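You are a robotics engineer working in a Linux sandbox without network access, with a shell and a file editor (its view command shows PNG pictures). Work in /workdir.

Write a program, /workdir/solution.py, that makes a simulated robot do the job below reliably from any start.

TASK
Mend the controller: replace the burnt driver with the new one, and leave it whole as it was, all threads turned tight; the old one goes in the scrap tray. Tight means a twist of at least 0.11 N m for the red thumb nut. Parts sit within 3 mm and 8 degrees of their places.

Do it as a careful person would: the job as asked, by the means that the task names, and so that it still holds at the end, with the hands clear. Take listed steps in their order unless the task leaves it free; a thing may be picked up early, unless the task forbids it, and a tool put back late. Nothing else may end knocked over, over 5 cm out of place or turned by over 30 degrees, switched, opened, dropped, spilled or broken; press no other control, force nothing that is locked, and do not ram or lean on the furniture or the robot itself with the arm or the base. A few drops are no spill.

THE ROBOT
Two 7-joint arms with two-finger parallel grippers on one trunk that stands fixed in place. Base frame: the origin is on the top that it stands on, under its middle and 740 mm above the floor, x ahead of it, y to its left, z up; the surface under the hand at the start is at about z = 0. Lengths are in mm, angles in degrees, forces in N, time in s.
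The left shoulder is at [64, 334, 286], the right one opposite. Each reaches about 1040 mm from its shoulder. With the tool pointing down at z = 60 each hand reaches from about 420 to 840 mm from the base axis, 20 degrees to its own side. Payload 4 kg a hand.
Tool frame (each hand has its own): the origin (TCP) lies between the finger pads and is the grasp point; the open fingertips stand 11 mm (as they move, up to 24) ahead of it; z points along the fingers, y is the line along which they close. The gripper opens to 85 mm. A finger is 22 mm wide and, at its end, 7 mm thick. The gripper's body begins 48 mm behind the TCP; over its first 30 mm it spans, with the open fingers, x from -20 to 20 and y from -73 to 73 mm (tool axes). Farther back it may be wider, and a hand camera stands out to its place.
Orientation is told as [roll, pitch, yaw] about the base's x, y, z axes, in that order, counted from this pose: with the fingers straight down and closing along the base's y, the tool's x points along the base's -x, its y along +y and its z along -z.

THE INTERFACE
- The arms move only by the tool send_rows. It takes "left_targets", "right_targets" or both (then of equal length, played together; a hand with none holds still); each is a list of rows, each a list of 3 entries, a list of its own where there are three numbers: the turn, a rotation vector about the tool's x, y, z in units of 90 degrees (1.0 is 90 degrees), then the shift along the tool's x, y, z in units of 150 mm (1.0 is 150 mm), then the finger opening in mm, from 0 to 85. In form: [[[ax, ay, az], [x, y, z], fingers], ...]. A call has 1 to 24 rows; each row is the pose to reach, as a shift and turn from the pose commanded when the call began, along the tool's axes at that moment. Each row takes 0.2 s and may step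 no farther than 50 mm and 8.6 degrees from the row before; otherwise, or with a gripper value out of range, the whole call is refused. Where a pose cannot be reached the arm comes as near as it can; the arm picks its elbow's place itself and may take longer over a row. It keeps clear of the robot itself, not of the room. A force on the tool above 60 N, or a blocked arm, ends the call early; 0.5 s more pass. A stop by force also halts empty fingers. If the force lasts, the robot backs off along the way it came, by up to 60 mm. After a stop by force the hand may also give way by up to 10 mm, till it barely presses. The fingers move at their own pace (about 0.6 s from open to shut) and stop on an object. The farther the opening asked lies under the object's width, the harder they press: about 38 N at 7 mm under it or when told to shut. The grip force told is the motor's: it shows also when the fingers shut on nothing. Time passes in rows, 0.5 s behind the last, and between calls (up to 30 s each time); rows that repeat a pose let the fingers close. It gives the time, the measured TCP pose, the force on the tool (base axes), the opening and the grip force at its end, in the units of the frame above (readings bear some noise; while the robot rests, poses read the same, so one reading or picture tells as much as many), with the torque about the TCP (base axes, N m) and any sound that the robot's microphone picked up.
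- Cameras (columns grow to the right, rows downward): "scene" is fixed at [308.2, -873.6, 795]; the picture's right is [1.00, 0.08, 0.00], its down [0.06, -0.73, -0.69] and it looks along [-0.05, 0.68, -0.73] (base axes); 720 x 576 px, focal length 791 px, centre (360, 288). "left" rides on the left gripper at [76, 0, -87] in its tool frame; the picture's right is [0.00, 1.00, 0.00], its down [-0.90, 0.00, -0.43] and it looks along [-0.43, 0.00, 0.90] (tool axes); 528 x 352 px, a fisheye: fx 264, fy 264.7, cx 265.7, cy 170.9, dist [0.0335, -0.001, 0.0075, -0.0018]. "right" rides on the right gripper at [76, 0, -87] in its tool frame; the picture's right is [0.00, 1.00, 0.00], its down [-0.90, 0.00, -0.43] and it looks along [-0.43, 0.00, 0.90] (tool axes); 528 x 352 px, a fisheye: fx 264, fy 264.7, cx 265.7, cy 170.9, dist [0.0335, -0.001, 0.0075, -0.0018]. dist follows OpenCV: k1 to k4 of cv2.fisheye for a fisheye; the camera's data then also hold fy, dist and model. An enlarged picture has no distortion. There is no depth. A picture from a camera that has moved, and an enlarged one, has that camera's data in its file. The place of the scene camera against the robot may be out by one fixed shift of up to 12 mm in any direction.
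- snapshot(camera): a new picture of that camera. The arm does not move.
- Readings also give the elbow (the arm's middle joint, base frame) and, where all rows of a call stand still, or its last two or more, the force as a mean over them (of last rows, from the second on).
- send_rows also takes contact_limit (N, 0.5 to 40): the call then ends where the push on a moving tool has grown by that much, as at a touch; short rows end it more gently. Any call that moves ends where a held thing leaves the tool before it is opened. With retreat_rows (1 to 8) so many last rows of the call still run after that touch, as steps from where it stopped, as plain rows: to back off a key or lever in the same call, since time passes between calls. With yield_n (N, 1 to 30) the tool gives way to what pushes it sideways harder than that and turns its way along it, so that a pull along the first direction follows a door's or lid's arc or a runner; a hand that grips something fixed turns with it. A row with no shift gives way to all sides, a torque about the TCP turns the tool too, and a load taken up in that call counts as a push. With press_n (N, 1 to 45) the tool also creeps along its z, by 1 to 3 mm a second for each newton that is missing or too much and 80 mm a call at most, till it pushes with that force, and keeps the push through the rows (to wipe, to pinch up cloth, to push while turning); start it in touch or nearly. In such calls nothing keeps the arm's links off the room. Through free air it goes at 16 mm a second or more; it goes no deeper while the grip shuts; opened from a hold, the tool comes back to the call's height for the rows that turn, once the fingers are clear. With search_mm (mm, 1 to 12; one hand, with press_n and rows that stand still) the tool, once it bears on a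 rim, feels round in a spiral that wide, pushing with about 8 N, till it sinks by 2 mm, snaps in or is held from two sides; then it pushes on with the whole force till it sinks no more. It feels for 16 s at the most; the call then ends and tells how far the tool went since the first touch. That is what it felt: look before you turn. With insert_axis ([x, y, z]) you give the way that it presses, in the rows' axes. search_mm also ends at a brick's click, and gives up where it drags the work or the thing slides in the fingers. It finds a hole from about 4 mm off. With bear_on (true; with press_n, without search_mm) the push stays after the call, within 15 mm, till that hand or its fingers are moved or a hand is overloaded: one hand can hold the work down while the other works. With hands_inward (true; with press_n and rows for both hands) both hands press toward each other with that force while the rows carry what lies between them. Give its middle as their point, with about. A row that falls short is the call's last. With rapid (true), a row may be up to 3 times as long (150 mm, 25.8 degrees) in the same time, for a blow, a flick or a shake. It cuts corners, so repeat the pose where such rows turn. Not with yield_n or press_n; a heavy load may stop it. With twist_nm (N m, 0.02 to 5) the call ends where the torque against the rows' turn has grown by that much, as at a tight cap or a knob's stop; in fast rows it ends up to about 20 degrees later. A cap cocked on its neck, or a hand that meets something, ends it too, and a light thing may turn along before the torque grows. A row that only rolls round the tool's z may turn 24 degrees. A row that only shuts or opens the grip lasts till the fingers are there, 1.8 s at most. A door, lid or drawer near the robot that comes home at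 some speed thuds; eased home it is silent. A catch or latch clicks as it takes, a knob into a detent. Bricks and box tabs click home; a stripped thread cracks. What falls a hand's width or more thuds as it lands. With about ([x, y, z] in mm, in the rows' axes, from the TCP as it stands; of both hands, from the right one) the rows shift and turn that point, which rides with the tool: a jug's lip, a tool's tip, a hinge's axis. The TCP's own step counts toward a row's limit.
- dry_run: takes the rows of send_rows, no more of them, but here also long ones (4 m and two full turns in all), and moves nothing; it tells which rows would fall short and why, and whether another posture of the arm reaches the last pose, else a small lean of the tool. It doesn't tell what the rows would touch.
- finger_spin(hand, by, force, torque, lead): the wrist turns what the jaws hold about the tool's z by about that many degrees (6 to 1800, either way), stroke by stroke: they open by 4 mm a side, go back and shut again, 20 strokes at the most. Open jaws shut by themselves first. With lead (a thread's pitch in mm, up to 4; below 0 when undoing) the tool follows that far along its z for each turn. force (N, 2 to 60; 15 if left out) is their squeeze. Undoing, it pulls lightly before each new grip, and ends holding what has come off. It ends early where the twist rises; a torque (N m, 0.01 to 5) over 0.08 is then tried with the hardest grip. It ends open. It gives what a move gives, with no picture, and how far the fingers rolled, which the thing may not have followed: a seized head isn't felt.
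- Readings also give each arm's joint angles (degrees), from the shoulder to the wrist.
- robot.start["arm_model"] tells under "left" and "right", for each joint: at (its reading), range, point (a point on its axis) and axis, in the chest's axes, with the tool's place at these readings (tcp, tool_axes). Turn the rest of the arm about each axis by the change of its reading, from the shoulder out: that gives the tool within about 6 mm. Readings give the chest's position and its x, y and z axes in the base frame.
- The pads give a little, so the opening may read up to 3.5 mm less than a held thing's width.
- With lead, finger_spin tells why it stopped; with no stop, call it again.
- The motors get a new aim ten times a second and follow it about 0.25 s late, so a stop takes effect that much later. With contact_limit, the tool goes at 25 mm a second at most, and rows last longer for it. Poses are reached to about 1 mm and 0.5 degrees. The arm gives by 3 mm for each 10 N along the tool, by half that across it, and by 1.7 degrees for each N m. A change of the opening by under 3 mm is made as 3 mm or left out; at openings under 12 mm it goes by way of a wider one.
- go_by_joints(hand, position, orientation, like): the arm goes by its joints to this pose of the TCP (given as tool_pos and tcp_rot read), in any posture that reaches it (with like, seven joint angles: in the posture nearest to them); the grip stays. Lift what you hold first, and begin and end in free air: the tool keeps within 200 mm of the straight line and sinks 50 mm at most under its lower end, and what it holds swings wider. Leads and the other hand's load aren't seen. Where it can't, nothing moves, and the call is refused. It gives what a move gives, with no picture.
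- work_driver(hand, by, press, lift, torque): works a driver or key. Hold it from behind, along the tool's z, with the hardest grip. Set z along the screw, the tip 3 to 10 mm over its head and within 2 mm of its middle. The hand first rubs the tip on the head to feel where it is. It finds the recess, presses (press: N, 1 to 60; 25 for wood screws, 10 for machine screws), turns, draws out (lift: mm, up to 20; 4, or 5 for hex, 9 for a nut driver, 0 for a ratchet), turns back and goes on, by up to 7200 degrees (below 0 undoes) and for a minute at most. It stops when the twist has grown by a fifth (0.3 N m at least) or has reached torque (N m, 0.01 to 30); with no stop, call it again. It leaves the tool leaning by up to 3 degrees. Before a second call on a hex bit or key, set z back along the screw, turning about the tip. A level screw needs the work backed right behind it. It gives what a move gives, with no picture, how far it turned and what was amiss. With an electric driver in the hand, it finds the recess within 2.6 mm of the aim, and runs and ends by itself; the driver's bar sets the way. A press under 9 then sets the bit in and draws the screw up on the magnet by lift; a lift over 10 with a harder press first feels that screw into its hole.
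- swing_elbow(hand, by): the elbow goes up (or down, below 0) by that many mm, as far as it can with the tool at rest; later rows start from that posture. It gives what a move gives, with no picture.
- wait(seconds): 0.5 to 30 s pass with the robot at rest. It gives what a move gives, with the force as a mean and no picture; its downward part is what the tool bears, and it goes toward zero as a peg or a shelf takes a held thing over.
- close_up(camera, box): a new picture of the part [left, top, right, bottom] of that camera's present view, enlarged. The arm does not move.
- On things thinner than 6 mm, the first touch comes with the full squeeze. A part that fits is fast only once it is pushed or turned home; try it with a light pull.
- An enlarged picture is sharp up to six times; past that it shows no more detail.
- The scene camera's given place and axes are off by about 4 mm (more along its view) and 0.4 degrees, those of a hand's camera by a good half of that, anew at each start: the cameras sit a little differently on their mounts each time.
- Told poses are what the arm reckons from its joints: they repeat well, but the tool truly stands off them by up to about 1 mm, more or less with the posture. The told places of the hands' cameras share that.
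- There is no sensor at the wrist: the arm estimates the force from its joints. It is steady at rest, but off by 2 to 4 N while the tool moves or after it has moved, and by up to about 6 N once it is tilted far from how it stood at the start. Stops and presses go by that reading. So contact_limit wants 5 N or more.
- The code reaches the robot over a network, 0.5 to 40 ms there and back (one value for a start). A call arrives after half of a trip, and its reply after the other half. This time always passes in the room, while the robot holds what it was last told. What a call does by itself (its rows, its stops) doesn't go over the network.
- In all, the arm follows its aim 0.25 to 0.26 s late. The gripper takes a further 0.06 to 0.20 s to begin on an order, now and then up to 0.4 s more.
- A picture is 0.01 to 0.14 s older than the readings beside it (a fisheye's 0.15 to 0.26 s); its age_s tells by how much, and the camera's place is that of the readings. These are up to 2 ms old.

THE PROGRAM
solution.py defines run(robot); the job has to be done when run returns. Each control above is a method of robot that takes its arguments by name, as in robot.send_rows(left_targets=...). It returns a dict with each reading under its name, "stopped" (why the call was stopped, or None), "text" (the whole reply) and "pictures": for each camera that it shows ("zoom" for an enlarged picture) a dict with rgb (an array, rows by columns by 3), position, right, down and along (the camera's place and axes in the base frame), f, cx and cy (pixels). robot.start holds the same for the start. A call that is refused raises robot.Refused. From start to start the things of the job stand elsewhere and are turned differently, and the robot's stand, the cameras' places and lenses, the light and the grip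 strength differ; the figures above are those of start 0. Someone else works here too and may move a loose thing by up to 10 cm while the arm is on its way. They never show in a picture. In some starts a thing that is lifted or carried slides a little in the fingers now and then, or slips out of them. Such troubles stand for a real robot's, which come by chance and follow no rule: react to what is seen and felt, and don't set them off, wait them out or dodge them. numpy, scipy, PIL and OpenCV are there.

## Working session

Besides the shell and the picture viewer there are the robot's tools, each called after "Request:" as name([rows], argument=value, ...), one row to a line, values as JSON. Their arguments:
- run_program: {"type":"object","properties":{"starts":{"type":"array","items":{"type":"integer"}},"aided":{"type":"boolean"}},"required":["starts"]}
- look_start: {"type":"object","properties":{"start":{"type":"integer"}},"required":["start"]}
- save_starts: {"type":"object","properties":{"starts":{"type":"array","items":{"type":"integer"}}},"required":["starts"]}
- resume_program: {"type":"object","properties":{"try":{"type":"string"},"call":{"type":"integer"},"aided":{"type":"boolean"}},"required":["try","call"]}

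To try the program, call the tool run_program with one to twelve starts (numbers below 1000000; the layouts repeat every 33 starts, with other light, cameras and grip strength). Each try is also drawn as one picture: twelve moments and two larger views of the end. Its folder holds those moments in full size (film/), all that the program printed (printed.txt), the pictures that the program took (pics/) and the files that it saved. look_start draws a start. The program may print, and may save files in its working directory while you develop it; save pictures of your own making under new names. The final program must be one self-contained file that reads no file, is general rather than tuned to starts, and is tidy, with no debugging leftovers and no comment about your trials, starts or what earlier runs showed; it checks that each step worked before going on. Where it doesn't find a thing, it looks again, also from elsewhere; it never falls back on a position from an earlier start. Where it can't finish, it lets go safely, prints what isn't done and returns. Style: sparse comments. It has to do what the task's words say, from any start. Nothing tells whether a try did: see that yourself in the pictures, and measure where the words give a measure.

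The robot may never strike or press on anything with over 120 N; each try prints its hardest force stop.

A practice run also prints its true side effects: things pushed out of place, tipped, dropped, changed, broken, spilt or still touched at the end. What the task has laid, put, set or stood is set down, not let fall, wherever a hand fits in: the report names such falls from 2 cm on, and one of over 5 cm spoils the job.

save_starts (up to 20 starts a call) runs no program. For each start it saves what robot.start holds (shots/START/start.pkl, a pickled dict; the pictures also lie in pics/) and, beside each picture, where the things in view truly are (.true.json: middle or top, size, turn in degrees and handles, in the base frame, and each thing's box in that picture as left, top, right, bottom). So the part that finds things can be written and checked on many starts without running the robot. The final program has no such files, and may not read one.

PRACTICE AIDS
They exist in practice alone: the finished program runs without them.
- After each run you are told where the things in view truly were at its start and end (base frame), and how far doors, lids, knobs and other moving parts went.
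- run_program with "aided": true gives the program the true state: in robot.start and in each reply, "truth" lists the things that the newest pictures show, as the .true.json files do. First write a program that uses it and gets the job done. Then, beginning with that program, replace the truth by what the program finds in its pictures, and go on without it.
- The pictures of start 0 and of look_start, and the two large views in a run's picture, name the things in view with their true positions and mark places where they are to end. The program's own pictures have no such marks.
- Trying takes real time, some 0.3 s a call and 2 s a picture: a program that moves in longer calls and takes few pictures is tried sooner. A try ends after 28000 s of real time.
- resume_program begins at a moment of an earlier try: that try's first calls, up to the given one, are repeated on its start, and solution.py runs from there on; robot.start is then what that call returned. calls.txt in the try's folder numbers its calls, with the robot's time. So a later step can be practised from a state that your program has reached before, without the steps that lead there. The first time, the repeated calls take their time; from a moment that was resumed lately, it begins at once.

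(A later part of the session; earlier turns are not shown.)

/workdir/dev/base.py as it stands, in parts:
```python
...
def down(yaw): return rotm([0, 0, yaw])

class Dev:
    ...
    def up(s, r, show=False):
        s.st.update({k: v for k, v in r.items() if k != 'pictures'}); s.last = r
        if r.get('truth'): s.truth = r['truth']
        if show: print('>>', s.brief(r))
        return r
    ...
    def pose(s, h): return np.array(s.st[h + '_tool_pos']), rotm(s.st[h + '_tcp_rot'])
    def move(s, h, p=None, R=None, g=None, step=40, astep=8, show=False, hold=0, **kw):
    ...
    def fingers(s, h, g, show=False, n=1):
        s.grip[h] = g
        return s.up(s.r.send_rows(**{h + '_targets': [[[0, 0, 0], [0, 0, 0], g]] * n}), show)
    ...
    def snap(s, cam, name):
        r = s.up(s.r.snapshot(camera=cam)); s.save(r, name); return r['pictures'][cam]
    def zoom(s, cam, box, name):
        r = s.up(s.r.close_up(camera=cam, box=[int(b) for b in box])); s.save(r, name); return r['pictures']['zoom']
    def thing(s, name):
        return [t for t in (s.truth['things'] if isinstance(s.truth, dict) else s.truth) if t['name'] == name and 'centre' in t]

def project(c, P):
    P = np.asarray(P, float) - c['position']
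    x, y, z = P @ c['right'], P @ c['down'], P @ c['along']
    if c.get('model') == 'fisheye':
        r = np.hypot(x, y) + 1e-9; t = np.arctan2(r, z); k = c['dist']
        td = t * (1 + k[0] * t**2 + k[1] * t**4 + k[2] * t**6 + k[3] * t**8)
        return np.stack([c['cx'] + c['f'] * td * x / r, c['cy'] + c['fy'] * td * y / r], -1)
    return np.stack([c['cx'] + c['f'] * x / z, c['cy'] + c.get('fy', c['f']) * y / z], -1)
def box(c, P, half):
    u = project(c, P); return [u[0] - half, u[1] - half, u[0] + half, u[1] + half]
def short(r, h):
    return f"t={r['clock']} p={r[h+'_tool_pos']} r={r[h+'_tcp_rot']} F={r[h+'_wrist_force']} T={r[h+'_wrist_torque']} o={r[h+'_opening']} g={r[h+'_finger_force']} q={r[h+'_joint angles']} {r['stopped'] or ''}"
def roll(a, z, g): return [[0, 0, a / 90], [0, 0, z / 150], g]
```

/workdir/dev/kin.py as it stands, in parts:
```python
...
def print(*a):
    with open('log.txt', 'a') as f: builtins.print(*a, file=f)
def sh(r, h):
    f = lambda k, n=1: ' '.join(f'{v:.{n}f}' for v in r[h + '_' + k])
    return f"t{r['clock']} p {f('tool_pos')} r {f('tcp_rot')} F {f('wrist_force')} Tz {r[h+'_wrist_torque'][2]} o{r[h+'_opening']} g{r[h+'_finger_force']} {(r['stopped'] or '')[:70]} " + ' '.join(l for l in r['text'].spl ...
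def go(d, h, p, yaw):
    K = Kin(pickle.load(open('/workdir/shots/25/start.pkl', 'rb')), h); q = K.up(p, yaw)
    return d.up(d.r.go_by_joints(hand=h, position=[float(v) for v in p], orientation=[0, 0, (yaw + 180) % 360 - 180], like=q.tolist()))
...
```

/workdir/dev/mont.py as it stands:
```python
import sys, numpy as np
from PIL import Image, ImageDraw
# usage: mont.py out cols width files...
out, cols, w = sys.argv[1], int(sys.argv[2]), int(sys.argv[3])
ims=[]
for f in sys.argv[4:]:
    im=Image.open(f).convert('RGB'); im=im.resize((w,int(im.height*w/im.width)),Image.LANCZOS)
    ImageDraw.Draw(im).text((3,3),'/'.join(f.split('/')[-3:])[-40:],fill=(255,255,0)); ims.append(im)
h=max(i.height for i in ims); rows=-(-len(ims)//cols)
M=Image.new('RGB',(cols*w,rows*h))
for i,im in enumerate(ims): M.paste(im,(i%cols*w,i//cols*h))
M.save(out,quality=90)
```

```bash
cd /workdir; cd $(ls -d runs/*/ | tail -1); pwd; cat log.txt
```

```text
/workdir/runs/010_start27
t15.7 p 273.9 127.9 82.5 r -0.5 0.0 -160.1 F -0.5 0.6 -0.6 Tz 0.06 o32.0 g0.1  
t16.6 p 272.8 129.1 83.0 r -0.4 0.0 -160.1 F -0.3 0.4 1.0 Tz 0.04 o20.9 g41.1  
t17.7 p 272.9 129.2 83.0 r -0.2 -0.1 -157.3 F -1.7 1.6 -0.2 Tz -0.16 o20.9 g41.5   ([273, 129, 63], -44) ([235, 170, 33], -47)
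t19.0 p 272.9 129.2 83.0 r -0.1 -0.1 -154.3 F -2.4 1.3 0.4 Tz -0.16 o20.9 g41.1   ([273, 129, 63], -41) ([235, 170, 33], -47)
t20.3 p 272.9 129.2 83.0 r 0.0 0.0 -151.2 F -2.8 0.9 -0.2 Tz -0.16 o20.9 g40.5   ([273, 129, 63], -38) ([235, 170, 33], -47)
t21.5 p 272.9 129.2 83.0 r 0.0 0.0 -148.3 F -0.9 1.4 -0.8 Tz -0.16 o20.9 g40.8   ([273, 129, 63], -35) ([235, 170, 33], -47)
t22.8 p 272.8 129.2 83.0 r 0.1 0.1 -145.3 F -2.1 3.3 -0.7 Tz -0.08 o20.9 g40.3   ([273, 129, 63], -33) ([235, 170, 33], -47)
t24.1 p 272.9 129.2 83.0 r -0.1 0.0 -142.1 F -1.3 2.1 0.5 Tz -0.18 o20.9 g40.8   ([273, 129, 63], -30) ([235, 170, 33], -47)
t25.3 p 272.9 129.1 83.0 r -0.2 0.0 -122.1 F -3.0 2.4 -1.3 Tz -0.05 o20.9 g40.8   ([273, 129, 63], -10) ([235, 170, 33], -47)
t26.6 p 273.0 129.1 83.1 r -0.2 0.1 -102.1 F -2.7 2.5 -0.6 Tz -0.07 o20.9 g40.3   ([273, 129, 63], 10) ([235, 170, 33], -47)
t27.9 p 273.0 129.1 83.1 r -0.2 0.2 -81.8 F -0.8 2.1 -0.1 Tz 0.02 o20.9 g41.2   ([273, 129, 63], 31) ([235, 170, 33], -47)
TW t33.4 p 272.9 129.0 82.9 r -0.5 0.0 -163.3 F -2.6 0.3 -0.1 Tz -0.09 o20.9 g40.6 stopped in row 21 (right hand): the torque grew by the amount asked; t  ([273, 129, 63], -46)
stopped in row 21 (right hand): the torque grew by the amount asked; the commanded pose is now the measured one
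t34.6 p 272.9 129.0 82.9 r -0.5 -0.1 -163.1 F -2.0 -0.4 -0.7 Tz -0.11 o20.9 g41.3  
t35.6 p 272.9 129.0 82.9 r -0.5 -0.1 -163.1 F -1.9 -0.7 -0.7 Tz -0.1 o20.9 g41.1  
t36.6 p 272.9 129.0 82.9 r -0.5 -0.1 -163.1 F -1.7 -0.5 -0.6 Tz -0.11 o20.9 g40.8  
t37.8 p 273.0 129.1 82.9 r -0.6 0.0 -166.5 F -0.8 -0.2 -0.5 Tz 0.11 o20.9 g41.2   ([273, 129, 63], -47) ([235, 170, 33], -47)
t39.0 p 273.1 129.1 82.9 r -0.4 -0.1 -170.3 F -1.2 1.9 -3.2 Tz 0.08 o20.5 g41.0   ([273, 129, 63], -47) ([235, 170, 33], -47)
t40.3 p 273.0 129.1 82.9 r -0.4 0.0 -174.4 F -0.4 0.1 0.4 Tz 0.37 o20.9 g40.7   ([273, 129, 63], -47) ([235, 170, 33], -47)
t41.5 p 273.0 129.1 82.9 r -0.5 0.0 -178.2 F -0.7 0.3 0.6 Tz 0.38 o20.9 g41.2   ([273, 129, 63], -47) ([235, 170, 33], -47)
t42.8 p 272.9 129.1 82.9 r -0.5 -0.2 177.5 F -0.8 -1.2 -0.7 Tz 0.24 o20.9 g41.3   ([273, 129, 63], -47) ([235, 170, 33], -47)
t44.1 p 273.0 129.2 82.9 r -0.2 -0.4 173.4 F -0.7 0.1 0.7 Tz 0.23 o20.9 g40.3   ([273, 129, 63], -47) ([235, 170, 33], -47)
t45.4 p 272.8 129.2 82.9 r -0.1 -0.1 169.4 F -0.8 0.1 -1.0 Tz 0.15 o20.9 g40.7   ([273, 129, 63], -47) ([235, 170, 33], -47)
t46.6 p 273.2 129.2 82.9 r 0.1 -0.1 165.7 F -0.6 1.3 -1.0 Tz 0.27 o20.9 g41.0   ([273, 129, 63], -47) ([235, 170, 33], -47)
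t47.9 p 272.7 129.3 82.8 r -0.2 -0.2 161.7 F -1.6 0.0 0.1 Tz 0.4 o20.9 g41.2   ([273, 129, 63], -47) ([235, 170, 33], -47)
t49.1 p 273.1 129.1 82.8 r -0.2 -0.2 157.5 F -0.9 0.1 -1.4 Tz 0.21 o20.9 g40.9   ([273, 129, 63], -47) ([235, 170, 33], -47)
t50.4 p 272.8 129.3 82.8 r -0.1 -0.2 153.6 F -0.9 0.4 -1.8 Tz 0.23 o20.9 g41.2   ([273, 129, 63], -47) ([235, 170, 33], -47)
t51.6 p 273.0 129.2 82.8 r -0.1 -0.2 149.2 F -1.5 -1.5 1.1 Tz 0.11 o20.9 g40.1   ([273, 129, 63], -47) ([235, 170, 33], -47)
t52.9 p 272.8 129.3 82.8 r 0.0 -0.2 145.6 F -1.9 0.8 0.3 Tz 0.15 o20.5 g40.5   ([273, 129, 63], -47) ([235, 170, 33], -47)
t54.2 p 272.5 129.4 82.7 r -0.3 -0.2 141.7 F -0.9 0.6 0.7 Tz 0.32 o20.9 g40.5   ([273, 129, 63], -47) ([235, 170, 33], -47)
```

```bash
cd /workdir
cat > dev/e7.py <<'E'
def run(robot):
    d = Dev(robot)
    N = [np.array(t['centre']) for t in d.thing('red thumb nut')]
    C = d.thing('plotter controller')[0]
    h='right' if C['centre'][1]>0 else 'left'; o='left' if h=='right' else 'right'; sg=1 if h=='left' else -1
    for a in (h,o):
        d.fingers(a,0); print(sh(d.last,a)); d.zoom(a,[216,170,316,270],'f_'+a)
    i=int(np.argmax([n[0] for n in N])); n=N[i]
    a=np.degrees(np.arctan2(n[1]-330*sg,n[0]-60)); y0=a+90
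    d.move(o, [280, -sg*620, 400])
    d.move(h,[330,0,400])
    go(d,h,[n[0],n[1],330],y0)
    d.snap(h,'top'); d.snap('scene','sc')
    d.zoom(h,[216,170,316,270],'f2')
    for k,y in enumerate((y0,y0+90,y0+180)):
        if k: 
            go(d,h,[n[0],n[1],330],y); d.snap(h,f'top{k}')
        d.move(h,[n[0],n[1],160],down(y),g=45); c=d.snap(h,f'mid{k}'); d.zoom(h,box(c,C['centre'],130),f'midz{k}')
        print(sh(d.move(h,[n[0],n[1],105],down(y)),h))
        for j in range(2): print('  wait',sh(d.up(robot.wait(seconds=0.5)),h))
        for j in range(3): print('  corr',sh(d.move(h,[n[0],n[1],105],down(y)),h))
        c=d.snap(h,f'n{k}'); d.zoom(h,box(c,n,44),f'nz{k}')
        d.move(h,[n[0],n[1],330])
    for k in range(3):
        r=d.up(robot.send_rows(**{h+'_targets':[roll(20*i,0,45) for i in range(1,4)]})); print('roll',sh(r,h),r[h+'_joint angles'],r[h+'_elbow'])
        try:
            r=d.up(robot.swing_elbow(hand=h,by=200)); print('swing',sh(r,h),r[h+'_joint angles'],r[h+'_elbow'])
        except robot.Refused as e: print('REF',e)
E
cat dev/base.py dev/kin.py dev/e7.py > solution.py
```

```text
(no output)
```

Request:
run_program(starts=[25,27,13,15,9,22], aided=true)

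```text
start 25: the program crashed; ended at 49 s after 41 calls; force stops 0; side effects: none; picture: runs/011_start25/film.png
truly, at the start (base frame, mm): plotter controller middle [250.0, 198.0, 33.0], turned -135.0 degrees; fan hood middle [250.0, 198.0, 36.0], turned -135.0 degrees; driver middle [254.0, 32.0, 11.0], turned -14.0 degrees; red thumb nut middle [289.0, 238.0, 63.0], turned -135.0 degrees; red thumb nut middle [211.0, 158.0, 63.0], turned -135.0 degrees; scrap tray top [79.0, 130.0, 4.0], turned -33.0 degrees; leaflet middle [521.0, 45.0, 133.0], turned -90.0 degrees; spares holder middle [95.0, -65.0, 6.0], turned -90.0 degrees; scrap tray middle [79.0, 130.0, 14.0], turned -33.0 degrees
truly, at the end (base frame, mm): plotter controller middle [250.0, 198.0, 33.0], turned -135.0 degrees; fan hood middle [250.0, 198.0, 36.0], turned -135.0 degrees; driver middle [254.0, 32.0, 11.0], turned -14.0 degrees; red thumb nut middle [289.0, 238.0, 63.0], turned -135.0 degrees; red thumb nut middle [211.0, 158.0, 63.0], turned -135.0 degrees; scrap tray top [79.0, 130.0, 4.0], turned -33.0 degrees; scrap tray middle [79.0, 130.0, 14.0], turned -33.0 degrees; leaflet middle [521.0, 45.0, 133.0], turned -90.0 degrees; spares holder middle [95.0, -65.0, 6.0], turned -90.0 degrees
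Traceback (most recent call last):
  File "solution.py", line 118, in run
    d.move(h,[n[0],n[1],160],down(y),g=45); c=d.snap(h,f'mid{k}'); d.zoom(h,box(c,C['centre'],130),f'midz{k}')
                                                                   ~~~~~~^^^^^^^^^^^^^^^^^^^^^^^^^^^^^^^^^^^^^
  File "solution.py", line 46, in zoom
    r = s.up(s.r.close_up(camera=cam, box=[int(b) for b in box])); s.save(r, name); return r['pictures']['zoom']
             ~~~~~~~~~~~~^^^^^^^^^^^^^^^^^^^^^^^^^^^^^^^^^^^^^^^
Refused: -10 is not a number from 0 to 352

start 27: the program crashed; ended at 35 s after 27 calls; force stops 0; side effects: none; picture: runs/011_start27/film.png
truly, at the start (base frame, mm): plotter controller middle [234.0, 170.0, 33.0], turned -47.0 degrees; fan hood middle [235.0, 170.0, 36.0], turned -47.0 degrees; driver middle [140.0, 35.0, 11.0], turned -15.0 degrees; red thumb nut middle [196.0, 211.0, 63.0], turned -47.0 degrees; red thumb nut middle [273.0, 129.0, 63.0], turned -47.0 degrees; scrap tray top [225.0, -75.0, 4.0], turned -90.0 degrees; leaflet middle [481.0, 131.0, 133.0], turned -80.0 degrees; scrap tray middle [225.0, -75.0, 14.0], turned -90.0 degrees; spares holder middle [95.0, -65.0, 6.0], turned -90.0 degrees
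truly, at the end (base frame, mm): plotter controller middle [234.0, 170.0, 33.0], turned -47.0 degrees; fan hood middle [235.0, 170.0, 36.0], turned -47.0 degrees; driver middle [140.0, 35.0, 11.0], turned -15.0 degrees; red thumb nut middle [196.0, 211.0, 63.0], turned -47.0 degrees; red thumb nut middle [273.0, 129.0, 63.0], turned -47.0 degrees; scrap tray top [225.0, -75.0, 4.0], turned -90.0 degrees; leaflet middle [481.0, 131.0, 133.0], turned -80.0 degrees; scrap tray middle [225.0, -75.0, 14.0], turned -90.0 degrees; spares holder middle [95.0, -65.0, 6.0], turned -90.0 degrees
Traceback (most recent call last):
  File "solution.py", line 118, in run
    d.move(h,[n[0],n[1],160],down(y),g=45); c=d.snap(h,f'mid{k}'); d.zoom(h,box(c,C['centre'],130),f'midz{k}')
                                                                   ~~~~~~^^^^^^^^^^^^^^^^^^^^^^^^^^^^^^^^^^^^^
  File "solution.py", line 46, in zoom
    r = s.up(s.r.close_up(camera=cam, box=[int(b) for b in box])); s.save(r, name); return r['pictures']['zoom']
             ~~~~~~~~~~~~^^^^^^^^^^^^^^^^^^^^^^^^^^^^^^^^^^^^^^^
Refused: -8 is not a number from 0 to 352

start 13: the program crashed; ended at 34 s after 27 calls; force stops 0; side effects: none; picture: runs/011_start13/film.png
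truly, at the start (base frame, mm): plotter controller middle [263.0, 233.0, 33.0], turned -81.0 degrees; fan hood middle [263.0, 233.0, 36.0], turned -81.0 degrees; driver middle [150.0, 268.0, 11.0], turned -115.0 degrees; red thumb nut middle [255.0, 289.0, 63.0], turned -81.0 degrees; red thumb nut middle [272.0, 178.0, 63.0], turned -81.0 degrees; scrap tray top [196.0, -17.0, 4.0], turned -172.0 degrees; leaflet middle [494.0, 161.0, 133.0], turned -84.0 degrees; scrap tray middle [196.0, -17.0, 14.0], turned -172.0 degrees; spares holder middle [95.0, -65.0, 6.0], turned -90.0 degrees
truly, at the end (base frame, mm): plotter controller middle [263.0, 233.0, 33.0], turned -81.0 degrees; fan hood middle [263.0, 233.0, 36.0], turned -81.0 degrees; driver middle [150.0, 268.0, 11.0], turned -115.0 degrees; red thumb nut middle [255.0, 289.0, 63.0], turned -81.0 degrees; red thumb nut middle [272.0, 178.0, 63.0], turned -81.0 degrees; scrap tray top [196.0, -17.0, 4.0], turned -172.0 degrees; leaflet middle [494.0, 161.0, 133.0], turned -84.0 degrees; scrap tray middle [196.0, -17.0, 14.0], turned -172.0 degrees; spares holder middle [95.0, -65.0, 6.0], turned -90.0 degrees
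Traceback (most recent call last):
  File "solution.py", line 118, in run
    d.move(h,[n[0],n[1],160],down(y),g=45); c=d.snap(h,f'mid{k}'); d.zoom(h,box(c,C['centre'],130),f'midz{k}')
                                                                   ~~~~~~^^^^^^^^^^^^^^^^^^^^^^^^^^^^^^^^^^^^^
  File "solution.py", line 46, in zoom
    r = s.up(s.r.close_up(camera=cam, box=[int(b) for b in box])); s.save(r, name); return r['pictures']['zoom']
             ~~~~~~~~~~~~^^^^^^^^^^^^^^^^^^^^^^^^^^^^^^^^^^^^^^^
Refused: -41 is not a number from 0 to 352

start 15: the program crashed; ended at 12 s after 13 calls; force stops 0; side effects: none; picture: runs/011_start15/film.png
truly, at the start (base frame, mm): plotter controller middle [286.0, -216.0, 33.0], turned -20.0 degrees; fan hood middle [286.0, -216.0, 36.0], turned -20.0 degrees; driver middle [192.0, -355.0, 11.0], turned 64.0 degrees; red thumb nut middle [233.0, -197.0, 63.0], turned -20.0 degrees; red thumb nut middle [339.0, -235.0, 63.0], turned -20.0 degrees; scrap tray top [394.0, -415.0, 4.0], turned 142.0 degrees; leaflet middle [539.0, -71.0, 133.0], turned -45.0 degrees; scrap tray middle [394.0, -415.0, 14.0], turned 142.0 degrees; spares holder middle [325.0, -474.0, 6.0], turned -45.0 degrees
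truly, at the end (base frame, mm): plotter controller middle [286.0, -216.0, 33.0], turned -20.0 degrees; fan hood middle [286.0, -216.0, 36.0], turned -20.0 degrees; driver middle [192.0, -355.0, 11.0], turned 64.0 degrees; red thumb nut middle [233.0, -197.0, 63.0], turned -20.0 degrees; red thumb nut middle [339.0, -235.0, 63.0], turned -20.0 degrees; scrap tray top [394.0, -415.0, 4.0], turned 142.0 degrees; scrap tray middle [394.0, -415.0, 14.0], turned 142.0 degrees; leaflet middle [539.0, -71.0, 133.0], turned -45.0 degrees; spares holder middle [325.0, -474.0, 6.0], turned -45.0 degrees
Traceback (most recent call last):
  File "solution.py", line 118, in run
    d.move(h,[n[0],n[1],160],down(y),g=45); c=d.snap(h,f'mid{k}'); d.zoom(h,box(c,C['centre'],130),f'midz{k}')
                                                                   ~~~~~~^^^^^^^^^^^^^^^^^^^^^^^^^^^^^^^^^^^^^
  File "solution.py", line 46, in zoom
    r = s.up(s.r.close_up(camera=cam, box=[int(b) for b in box])); s.save(r, name); return r['pictures']['zoom']
             ~~~~~~~~~~~~^^^^^^^^^^^^^^^^^^^^^^^^^^^^^^^^^^^^^^^
Refused: -27 is not a number from 0 to 352

start 9: the program crashed; ended at 12 s after 13 calls; force stops 0; side effects: none; picture: runs/011_start9/film.png
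truly, at the start (base frame, mm): plotter controller middle [269.0, -243.0, 33.0], turned -19.0 degrees; fan hood middle [269.0, -243.0, 36.0], turned -19.0 degrees; driver middle [189.0, -385.0, 11.0], turned -34.0 degrees; red thumb nut middle [216.0, -224.0, 63.0], turned -19.0 degrees; red thumb nut middle [322.0, -261.0, 63.0], turned -19.0 degrees; scrap tray top [393.0, -383.0, 4.0], turned -120.0 degrees; leaflet middle [451.0, -126.0, 133.0], turned -45.0 degrees; spares holder middle [325.0, -474.0, 6.0], turned -45.0 degrees; scrap tray middle [393.0, -383.0, 14.0], turned -120.0 degrees
truly, at the end (base frame, mm): plotter controller middle [269.0, -243.0, 33.0], turned -19.0 degrees; fan hood middle [269.0, -243.0, 36.0], turned -19.0 degrees; driver middle [189.0, -385.0, 11.0], turned -34.0 degrees; red thumb nut middle [216.0, -224.0, 63.0], turned -19.0 degrees; red thumb nut middle [322.0, -261.0, 63.0], turned -19.0 degrees; scrap tray top [393.0, -383.0, 4.0], turned -120.0 degrees; leaflet middle [451.0, -126.0, 133.0], turned -45.0 degrees; scrap tray middle [393.0, -383.0, 14.0], turned -120.0 degrees; spares holder middle [325.0, -474.0, 6.0], turned -45.0 degrees
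Traceback (most recent call last):
  File "solution.py", line 118, in run
    d.move(h,[n[0],n[1],160],down(y),g=45); c=d.snap(h,f'mid{k}'); d.zoom(h,box(c,C['centre'],130),f'midz{k}')
                                                                   ~~~~~~^^^^^^^^^^^^^^^^^^^^^^^^^^^^^^^^^^^^^
  File "solution.py", line 46, in zoom
    r = s.up(s.r.close_up(camera=cam, box=[int(b) for b in box])); s.save(r, name); return r['pictures']['zoom']
             ~~~~~~~~~~~~^^^^^^^^^^^^^^^^^^^^^^^^^^^^^^^^^^^^^^^
Refused: -34 is not a number from 0 to 352

start 22: the program crashed; ended at 13 s after 13 calls; force stops 1, the hardest at 60 N; side effects: controller leaflet is still touched; picture: runs/011_start22/film.png
truly, at the start (base frame, mm): plotter controller middle [151.0, -181.0, 33.0], turned -62.0 degrees; fan hood middle [151.0, -181.0, 36.0], turned -62.0 degrees; driver middle [234.0, -313.0, 11.0], turned 99.0 degrees; red thumb nut middle [125.0, -132.0, 63.0], turned -62.0 degrees; red thumb nut middle [178.0, -230.0, 63.0], turned -62.0 degrees; scrap tray top [322.0, -267.0, 4.0], turned 54.0 degrees; leaflet middle [535.0, -137.0, 133.0], turned -34.0 degrees; spares holder middle [325.0, -474.0, 6.0], turned -45.0 degrees; scrap tray middle [322.0, -267.0, 14.0], turned 54.0 degrees
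truly, at the end (base frame, mm): plotter controller middle [151.0, -181.0, 33.0], turned -62.0 degrees; fan hood middle [152.0, -180.0, 36.0], turned -62.0 degrees; driver middle [234.0, -313.0, 11.0], turned 99.0 degrees; red thumb nut middle [178.0, -230.0, 63.0], turned -62.0 degrees; scrap tray top [322.0, -267.0, 4.0], turned 54.0 degrees; leaflet middle [185.0, -181.0, 213.0], turned 12.0 degrees; scrap tray middle [322.0, -267.0, 14.0], turned 54.0 degrees; spares holder middle [325.0, -474.0, 6.0], turned -45.0 degrees
Traceback (most recent call last):
  File "solution.py", line 118, in run
    d.move(h,[n[0],n[1],160],down(y),g=45); c=d.snap(h,f'mid{k}'); d.zoom(h,box(c,C['centre'],130),f'midz{k}')
                                                                   ~~~~~~^^^^^^^^^^^^^^^^^^^^^^^^^^^^^^^^^^^^^
  File "solution.py", line 46, in zoom
    r = s.up(s.r.close_up(camera=cam, box=[int(b) for b in box])); s.save(r, name); return r['pictures']['zoom']
             ~~~~~~~~~~~~^^^^^^^^^^^^^^^^^^^^^^^^^^^^^^^^^^^^^^^
Refused: -27 is not a number from 0 to 352
```

```bash
cd /workdir; cat runs/011_start25/log.txt | sed 's/ F .* g[0-9.]*//'; tail -6 runs/011_start9/log.txt | sed 's/ F .* g[0-9.]*//'; python3 dev/mont.py pics/a.jpg 6 264 runs/011*/f_*zoom.png runs/011*/f2_zoom.png
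```

```text
t1.4 p 372.1 49.5 309.2 r 0.0 0.1 0.1  
t2.9 p 367.9 572.0 351.2 r 0.0 0.0 0.0  
t20.4 p 288.9 239.0 104.2 r 0.0 0.2 157.9  
  wait t21.4 p 288.9 238.8 104.4 r -0.1 0.2 157.8  
  wait t22.4 p 288.9 238.8 104.3 r -0.1 0.2 157.8  
  corr t23.2 p 288.1 237.8 105.4 r -0.1 0.2 157.8  
  corr t23.9 p 289.8 238.2 105.4 r -0.2 -0.3 158.3  
  corr t24.6 p 289.1 237.3 104.1 r 0.4 0.0 158.3  
t35.0 p 288.9 238.0 106.3 r -0.1 0.0 -112.3  
  wait t36.0 p 288.6 237.7 106.1 r -0.1 0.0 -112.3  
  wait t37.0 p 288.6 237.7 106.1 r -0.1 0.0 -112.3  
  corr t37.8 p 289.4 238.5 104.9 r -0.1 0.0 -111.8  
  corr t38.5 p 288.6 237.6 104.8 r -0.1 0.0 -111.8  
  corr t39.2 p 289.7 237.9 104.7 r 0.3 0.0 -112.2  
t1.3 p 374.5 -36.0 279.6 r -0.1 0.0 0.0  
t2.8 p 415.3 -635.3 282.2 r 0.0 0.0 0.0  
```

View /workdir/pics/a.jpg

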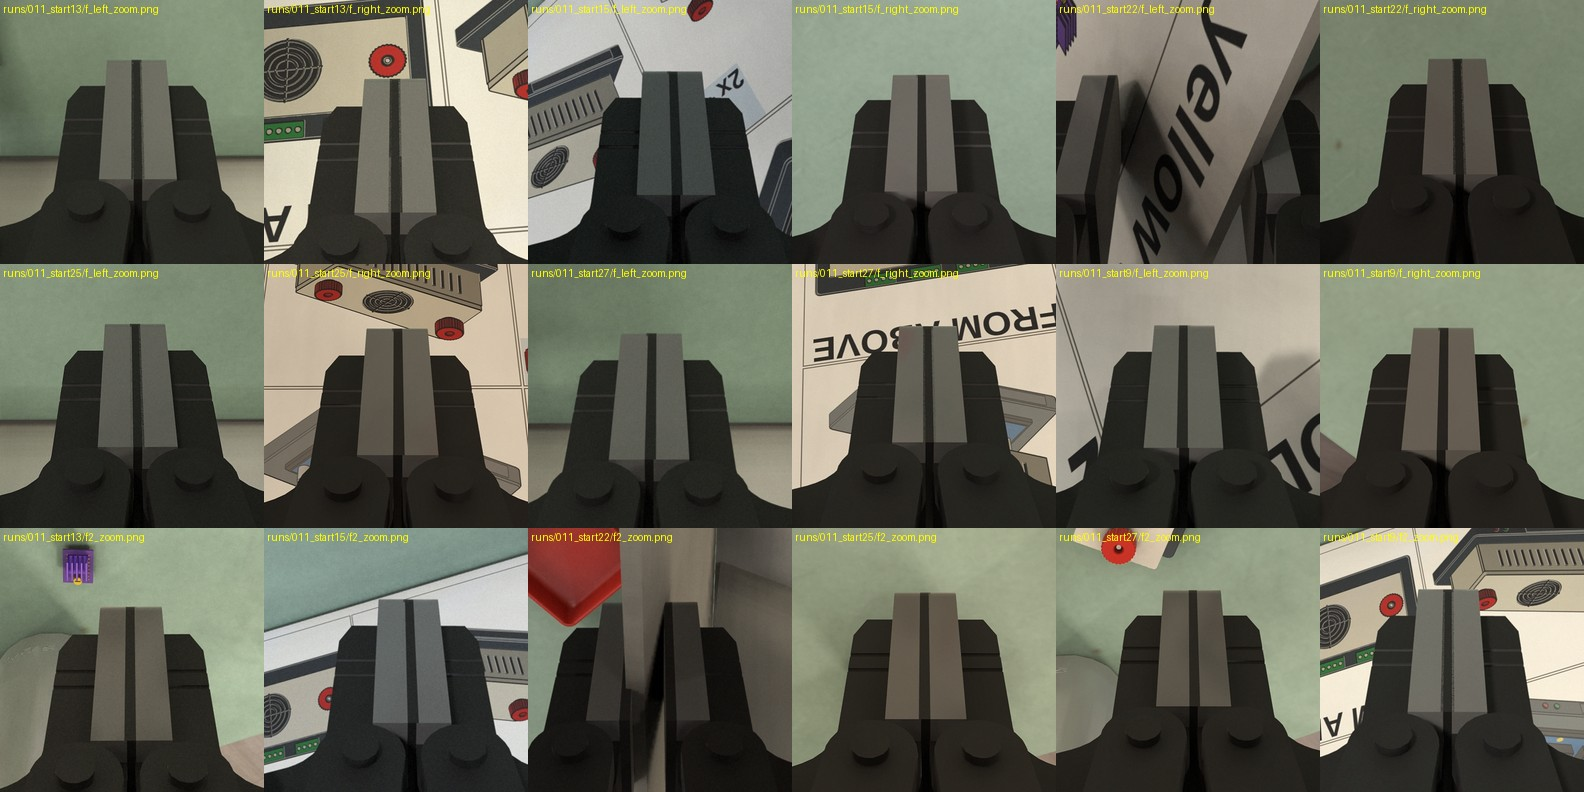

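```bash
cd /workdir
python3 - <<'E'
s=open('dev/base.py').read()
s=s[:s.index('def box(')]+'''def box(c, P, half):
    u = project(c, P); H, W = c['rgb'].shape[:2]; u = np.clip(u, half, [W - half, H - half]); return [u[0] - half, u[1] - half, u[0] + half, u[1] + half]
'''+s[s.index('def short'):]
open('dev/base.py','w').write(s)
E
cat > dev/e8.py <<'E'
def run(robot):
    d = Dev(robot); h='right'
    d.move(h,[330,0,400])
    go(d,h,[280,100,330],240)
    d.move(h,[280,100,130])
    def P(r): return ' '.join(f'{v:.1f}' for v in np.array(r[h+'_tool_pos'])-[280,100,130])+' '+str([round(v,1) for v in np.array(r[h+'_tcp_rot'])+[0,0,120]]).replace('np.float64','').replace('(','').replace(')','').replace(',','')
    def rel(v,n=1,hold=0):
        v=d.pose(h)[1].T@np.array(v,float)
        rows=[[[0,0,0],(v*i/n/150).tolist(),85] for i in range(1,n+1)]; rows+=rows[-1:]*hold
        return P(d.up(robot.send_rows(right_targets=rows)))
    print('zero',[rel([0,0,0]) for k in range(4)])
    print('x.25',[rel([0.25,0,0]) for k in range(10)])
    print('x-.25',[rel([-0.25,0,0]) for k in range(10)])
    print('z10',[(rel([0,0,10],2),rel([0,0,-10],2))[1] for k in range(6)])
    print('z10slow',[(rel([0,0,10],2),rel([0,0,-10],10))[1] for k in range(6)])
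    print('z10hold',[(rel([0,0,10],2),rel([0,0,-10],2,10))[1] for k in range(6)])
    print('waits',[P(d.up(robot.wait(seconds=2))) for k in range(5)])
    print('z-1',[rel([0,0,-1]) for k in range(10)])
    for k in range(3):
        r=d.up(robot.send_rows(**{h+'_targets':[roll((20 if k<2 else -20)*i,0,85) for i in range(1,4)]})); print('roll',r['clock'],P(r),r[h+'_joint angles'],r[h+'_elbow'])
        try:
            r=d.up(robot.swing_elbow(hand=h,by=200)); print('swing',sh(r,h),r[h+'_joint angles'],r[h+'_elbow'])
        except robot.Refused as e: print('REF',e)
E
cat dev/base.py dev/kin.py dev/e8.py > solution.py
```

```text
(no output)
```

Request:
run_program(starts=[25], aided=true)

```text
start 25: the program ran to its end; ended at 112 s after 84 calls; force stops 0; side effects: none; picture: runs/012_start25/film.png
truly, at the start (base frame, mm): plotter controller middle [250.0, 198.0, 33.0], turned -135.0 degrees; fan hood middle [250.0, 198.0, 36.0], turned -135.0 degrees; driver middle [254.0, 32.0, 11.0], turned -14.0 degrees; red thumb nut middle [289.0, 238.0, 63.0], turned -135.0 degrees; red thumb nut middle [211.0, 158.0, 63.0], turned -135.0 degrees; scrap tray top [79.0, 130.0, 4.0], turned -33.0 degrees; leaflet middle [521.0, 45.0, 133.0], turned -90.0 degrees; spares holder middle [95.0, -65.0, 6.0], turned -90.0 degrees; scrap tray middle [79.0, 130.0, 14.0], turned -33.0 degrees
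truly, at the end (base frame, mm): plotter controller middle [250.0, 198.0, 33.0], turned -135.0 degrees; fan hood middle [250.0, 198.0, 36.0], turned -135.0 degrees; driver middle [254.0, 32.0, 11.0], turned -14.0 degrees; red thumb nut middle [289.0, 238.0, 63.0], turned -135.0 degrees; red thumb nut middle [211.0, 158.0, 63.0], turned -135.0 degrees; scrap tray top [79.0, 130.0, 4.0], turned -33.0 degrees; scrap tray middle [79.0, 130.0, 14.0], turned -33.0 degrees; leaflet middle [521.0, 45.0, 133.0], turned -90.0 degrees; spares holder middle [95.0, -65.0, 6.0], turned -90.0 degrees
```

```bash
cd /workdir; cat runs/012_start25/log.txt
```

```text
zero ['0.0 0.8 -0.4 [0.1 -0.2 0.1]', '0.0 0.8 -0.3 [0.1 -0.2 0.1]', '0.0 0.8 -0.3 [0.1 -0.2 0.1]', '0.0 0.8 -0.3 [0.1 -0.2 0.1]']
x.25 ['0.0 0.8 -0.3 [0.1 -0.2 0.1]', '0.0 0.8 -0.3 [0.1 -0.2 0.1]', '0.9 0.3 -0.1 [0.1 -0.2 0.1]', '0.9 0.3 0.0 [0.1 -0.2 0.1]', '0.9 0.3 -0.1 [0.1 -0.2 0.1]', '1.5 1.1 -0.1 [0.1 -0.2 0.1]', '1.4 1.1 -0.1 [0.1 -0.2 0.1]', '1.4 1.1 -0.1 [0.1 -0.2 0.1]', '2.1 0.4 -0.3 [0.1 -0.2 0.1]', '2.1 0.5 -0.3 [0.1 -0.2 0.1]']
x-.25 ['2.1 0.5 -0.3 [0.1 -0.2 0.1]', '2.1 0.5 -0.3 [0.1 -0.2 0.1]', '1.9 0.6 -0.3 [0.1 -0.2 0.1]', '1.6 1.1 -0.2 [0.1 -0.2 0.1]', '1.6 1.0 -0.2 [0.1 -0.2 0.1]', '1.6 1.1 -0.1 [0.1 -0.2 0.1]', '0.9 0.3 -0.4 [0.1 -0.2 0.1]', '0.9 0.3 -0.2 [0.1 -0.2 0.1]', '0.0 0.9 -0.3 [0.1 -0.2 0.1]', '0.0 0.8 -0.4 [0.1 -0.2 0.1]']
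z10 ['0.1 0.8 -0.5 [0.1 -0.2 0.1]', '-0.1 0.7 -0.4 [0.1 -0.2 0.1]', '0.1 0.5 -0.3 [0.1 -0.2 0.1]', '0.4 1.0 -0.2 [0.1 -0.2 0.1]', '0.2 0.5 -0.2 [0.1 -0.2 0.1]', '0.0 0.6 -0.1 [0.1 -0.2 0.1]']
z10slow ['0.4 0.8 -0.4 [0.1 -0.2 0.1]', '0.2 0.9 0.1 [0.1 -0.2 0.1]', '0.2 0.4 0.0 [0.1 -0.2 0.1]', '0.3 0.8 0.1 [0.1 -0.2 0.1]', '0.3 0.8 -0.3 [0.1 -0.2 0.1]', '0.2 0.8 0.3 [0.1 -0.2 0.1]']
z10hold ['0.1 0.6 -0.1 [0.1 -0.2 0.1]', '0.2 0.5 0.1 [0.1 -0.2 0.1]', '0.6 0.9 0.1 [0.1 -0.2 0.1]', '0.4 0.8 0.4 [0.1 -0.2 0.1]', '0.4 0.5 0.4 [0.1 -0.2 0.1]', '0.3 0.7 -0.2 [0.1 -0.2 0.1]']
waits ['0.3 0.7 -0.2 [0.1 -0.2 0.1]', '0.2 0.7 -0.2 [0.1 -0.2 0.1]', '0.2 0.8 -0.2 [0.1 -0.2 0.1]', '0.2 0.8 -0.2 [0.1 -0.2 0.1]', '0.3 0.7 -0.2 [0.1 -0.2 0.1]']
z-1 ['0.1 0.7 -1.2 [0.1 -0.2 0.1]', '0.1 0.6 -2.4 [0.1 -0.2 0.1]', '-0.1 0.6 -3.4 [0.1 -0.2 0.1]', '0.0 0.5 -4.5 [0.1 -0.2 0.1]', '-0.1 0.5 -4.4 [0.1 -0.2 0.1]', '0.2 0.7 -5.7 [0.1 -0.2 0.1]', '0.2 0.8 -6.5 [0.1 -0.2 0.1]', '0.1 0.6 -7.9 [0.1 -0.2 0.1]', '0.2 0.5 -9.0 [0.1 -0.2 0.1]', '0.0 0.6 -10.1 [0.1 -0.2 0.1]']
roll 103.9 0.5 0.7 -9.8 [-0.1 -0.1 299.8] [89.2, 40.2, 42.9, 95.7, -31.8, 56.9, -35.3] [70.9, -55.1, 603.9]
swing t105.9 p 280.4 100.9 120.2 r 0.0 -0.2 -179.8 F -0.9 0.0 0.2 Tz -0.03 o85.3 g0.0   [66.8, 35.1, 6.3, 94.7, -4.9, 50.6, -58.3] [161.1, -110.1, 630.0]
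roll 107.1 0.5 0.9 -9.6 [-0.2 -0.1 239.8] [92.9, 42.3, 49.6, 96.0, -36.7, 59.1, -91.3] [53.1, -43.0, 594.1]
swing t109.1 p 280.6 100.7 120.1 r -0.1 0.0 120.2 F -1.6 0.3 0.2 Tz 0.01 o85.3 g0.1   [71.4, 35.2, 13.3, 95.0, -9.8, 50.8, -114.0] [142.8, -101.0, 629.0]
roll 110.3 0.3 0.5 -10.3 [0.1 0.1 -59.9] [43.7, 39.3, -30.8, 93.7, 23.9, 53.7, -83.0] [254.9, -151.9, 614.1]
swing t112.0 p 280.1 100.8 120.2 r 0.1 0.0 180.0 F -0.7 0.4 0.6 Tz 0.03 o85.3 g0.0   [59.7, 35.3, -4.9, 94.4, 3.7, 50.5, -66.1] [187.2, -123.0, 629.1]
```

```bash
cd /workdir; cat >> dev/kin.py <<'E'
def ray(c, u):
    u = np.asarray(u, float); x = (u[..., 0] - c['cx']) / c['f']; y = (u[..., 1] - c['cy']) / c.get('fy', c['f'])
    return x[..., None] * c['right'] + y[..., None] * c['down'] + c['along']
def onplane(c, u, z):
    r = ray(c, u); return c['position'] + r * ((z - c['position'][2]) / r[..., 2])[..., None]
E
cat > dev/e8.py <<'E'
def run(robot):
    d = Dev(robot); h='right'; O=np.array([254,32,50.])
    d.move(h,[330,0,400])
    go(d,h,O+[0,0,280],240)
    d.move(h,O)
    def look(tag):
        c=d.zoom(h,[222,150,310,238],'z'); im=c['rgb'].astype(float)
        m=(im[...,2]>1.25*im[...,1]+5); ys,xs=np.nonzero(m); u=np.array([xs.mean(),ys.mean()])
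        c0=look.__dict__.setdefault('c0',c)
        print(tag,'meas',(d.pose(h)[0]-O).round(1),d.st[h+'_tcp_rot'],'cam',(c['position']-c0['position']).round(1),'true',(O-onplane(c0,u,15))[:2].round(2),'world',(onplane(c,u,15)-O)[:2].round(2))
    def rel(v,w=(0,0,0)):
        v=d.pose(h)[1].T@np.array(v,float)
        d.up(robot.send_rows(right_targets=[[[a/90 for a in w],(v/150).tolist(),85]]))
    look('0')
    for k in range(8): rel([0.25,0,0]); look('x')
    for k in range(5): rel([0,0,10]); rel([0,0,-10]); look('z')
    for k in range(7): rel([0,0,0],[0,0.15,0]); look('p')
E
cat dev/base.py dev/kin.py dev/e8.py > solution.py
```

```text
(no output)
```

Request:
run_program(starts=[25], aided=true)

```text
start 25: the program ran to its end; ended at 33 s after 49 calls; force stops 0; side effects: none; picture: runs/013_start25/film.png
truly, at the start (base frame, mm): plotter controller middle [250.0, 198.0, 33.0], turned -135.0 degrees; fan hood middle [250.0, 198.0, 36.0], turned -135.0 degrees; driver middle [254.0, 32.0, 11.0], turned -14.0 degrees; red thumb nut middle [289.0, 238.0, 63.0], turned -135.0 degrees; red thumb nut middle [211.0, 158.0, 63.0], turned -135.0 degrees; scrap tray top [79.0, 130.0, 4.0], turned -33.0 degrees; leaflet middle [521.0, 45.0, 133.0], turned -90.0 degrees; spares holder middle [95.0, -65.0, 6.0], turned -90.0 degrees; scrap tray middle [79.0, 130.0, 14.0], turned -33.0 degrees
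truly, at the end (base frame, mm): plotter controller middle [250.0, 198.0, 33.0], turned -135.0 degrees; fan hood middle [250.0, 198.0, 36.0], turned -135.0 degrees; driver middle [254.0, 32.0, 11.0], turned -14.0 degrees; red thumb nut middle [289.0, 238.0, 63.0], turned -135.0 degrees; red thumb nut middle [211.0, 158.0, 63.0], turned -135.0 degrees; scrap tray top [79.0, 130.0, 4.0], turned -33.0 degrees; spares holder middle [95.0, -65.0, 6.0], turned -90.0 degrees; scrap tray middle [79.0, 130.0, 14.0], turned -33.0 degrees; leaflet middle [521.0, 45.0, 133.0], turned -90.0 degrees
```

```bash
cd /workdir; cat runs/013_start25/log.txt
```

```text
0 meas [-0.8 -0.5 -0.4] [0.0, -0.2, -119.8] cam [0. 0. 0.] true [-2.21 -4.04] world [2.21 4.04]
x meas [-0.5 -0.1  0.1] [0.0, 0.0, -119.8] cam [0.3 0.1 0.5] true [-2.07 -3.59] world [2.43 3.74]
x meas [-0.6 -0.1  0.1] [0.0, -0.1, -119.8] cam [0.3 0.1 0.5] true [-2.05 -3.55] world [2.39 3.69]
x meas [0.3 1.  0.4] [0.0, 0.0, -119.8] cam [0.8 1.  1. ] true [-2.03 -3.55] world [2.75 4.37]
x meas [ 0.9  0.  -0.1] [0.0, -0.1, -119.8] cam [1.9 0.2 0.5] true [-1.04 -2.93] world [2.93 3.19]
x meas [0.9 0.1 0. ] [0.0, -0.1, -119.8] cam [1.8 0.3 0.5] true [-0.63 -3.25] world [2.44 3.63]
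x meas [0.8 0.1 0. ] [0.0, -0.1, -119.8] cam [1.8 0.3 0.5] true [-0.65 -3.24] world [2.46 3.62]
x meas [0.9 0.1 0. ] [0.0, -0.1, -119.8] cam [1.8 0.3 0.5] true [-0.64 -3.27] world [2.45 3.65]
x meas [0.9 0.1 0. ] [0.0, -0.1, -119.8] cam [1.8 0.3 0.5] true [-0.63 -3.26] world [2.44 3.63]
z meas [ 1.1  0.5 -0.1] [0.0, -0.1, -119.8] cam [2.1 1.  0.1] true [-0.53 -3.12] world [2.74 4.27]
z meas [ 0.5 -0.1  0.1] [0.0, -0.1, -119.8] cam [1.4 0.  0.5] true [-0.95 -3.79] world [2.3 3.7]
z meas [ 0.6 -0.1 -0.5] [0.0, -0.1, -119.8] cam [1.5 0.  0. ] true [-0.62 -3.36] world [2.19 3.47]
z meas [ 1.8 -0.2  0. ] [0.0, -0.1, -119.8] cam [2.5 0.2 0.5] true [-0.39 -3.05] world [2.88 3.26]
z meas [1.5 0.4 0.2] [0.0, -0.1, -119.8] cam [2.2 0.6 0.5] true [-0.77 -4.  ] world [2.95 4.54]
p meas [1.2 0.  0.3] [0.0, 0.0, -119.8] cam [1.9 0.2 0.6] true [-0.46 -3.41] world [2.36 3.59]
p meas [ 1.1 -0.1  0.2] [0.1, 0.4, -119.8] cam [ 1.3 -0.3  0.9] true [-0.45 -3.59] world [2.42 4.27]
p meas [1.2 0.  0.3] [0.1, 0.5, -119.8] cam [ 1.4 -0.3  1. ] true [-0.29 -3.15] world [2.34 3.83]
p meas [ 1.1 -0.1  0.3] [0.1, 0.4, -119.8] cam [ 1.4 -0.3  1. ] true [-0.29 -3.17] world [2.33 3.81]
p meas [1.1 0.  0.3] [0.1, 0.5, -119.8] cam [ 1.4 -0.3  1. ] true [-0.29 -3.15] world [2.34 3.82]
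p meas [1.1 0.  0.3] [0.1, 1.0, -119.8] cam [ 0.8 -1.   1.9] true [ 0.04 -2.57] world [2.03 3.3 ]
p meas [ 1.1 -0.1  0.3] [0.1, 1.0, -119.8] cam [ 0.8 -1.1  1.8] true [-0.13 -2.93] world [2.18 3.56]
```

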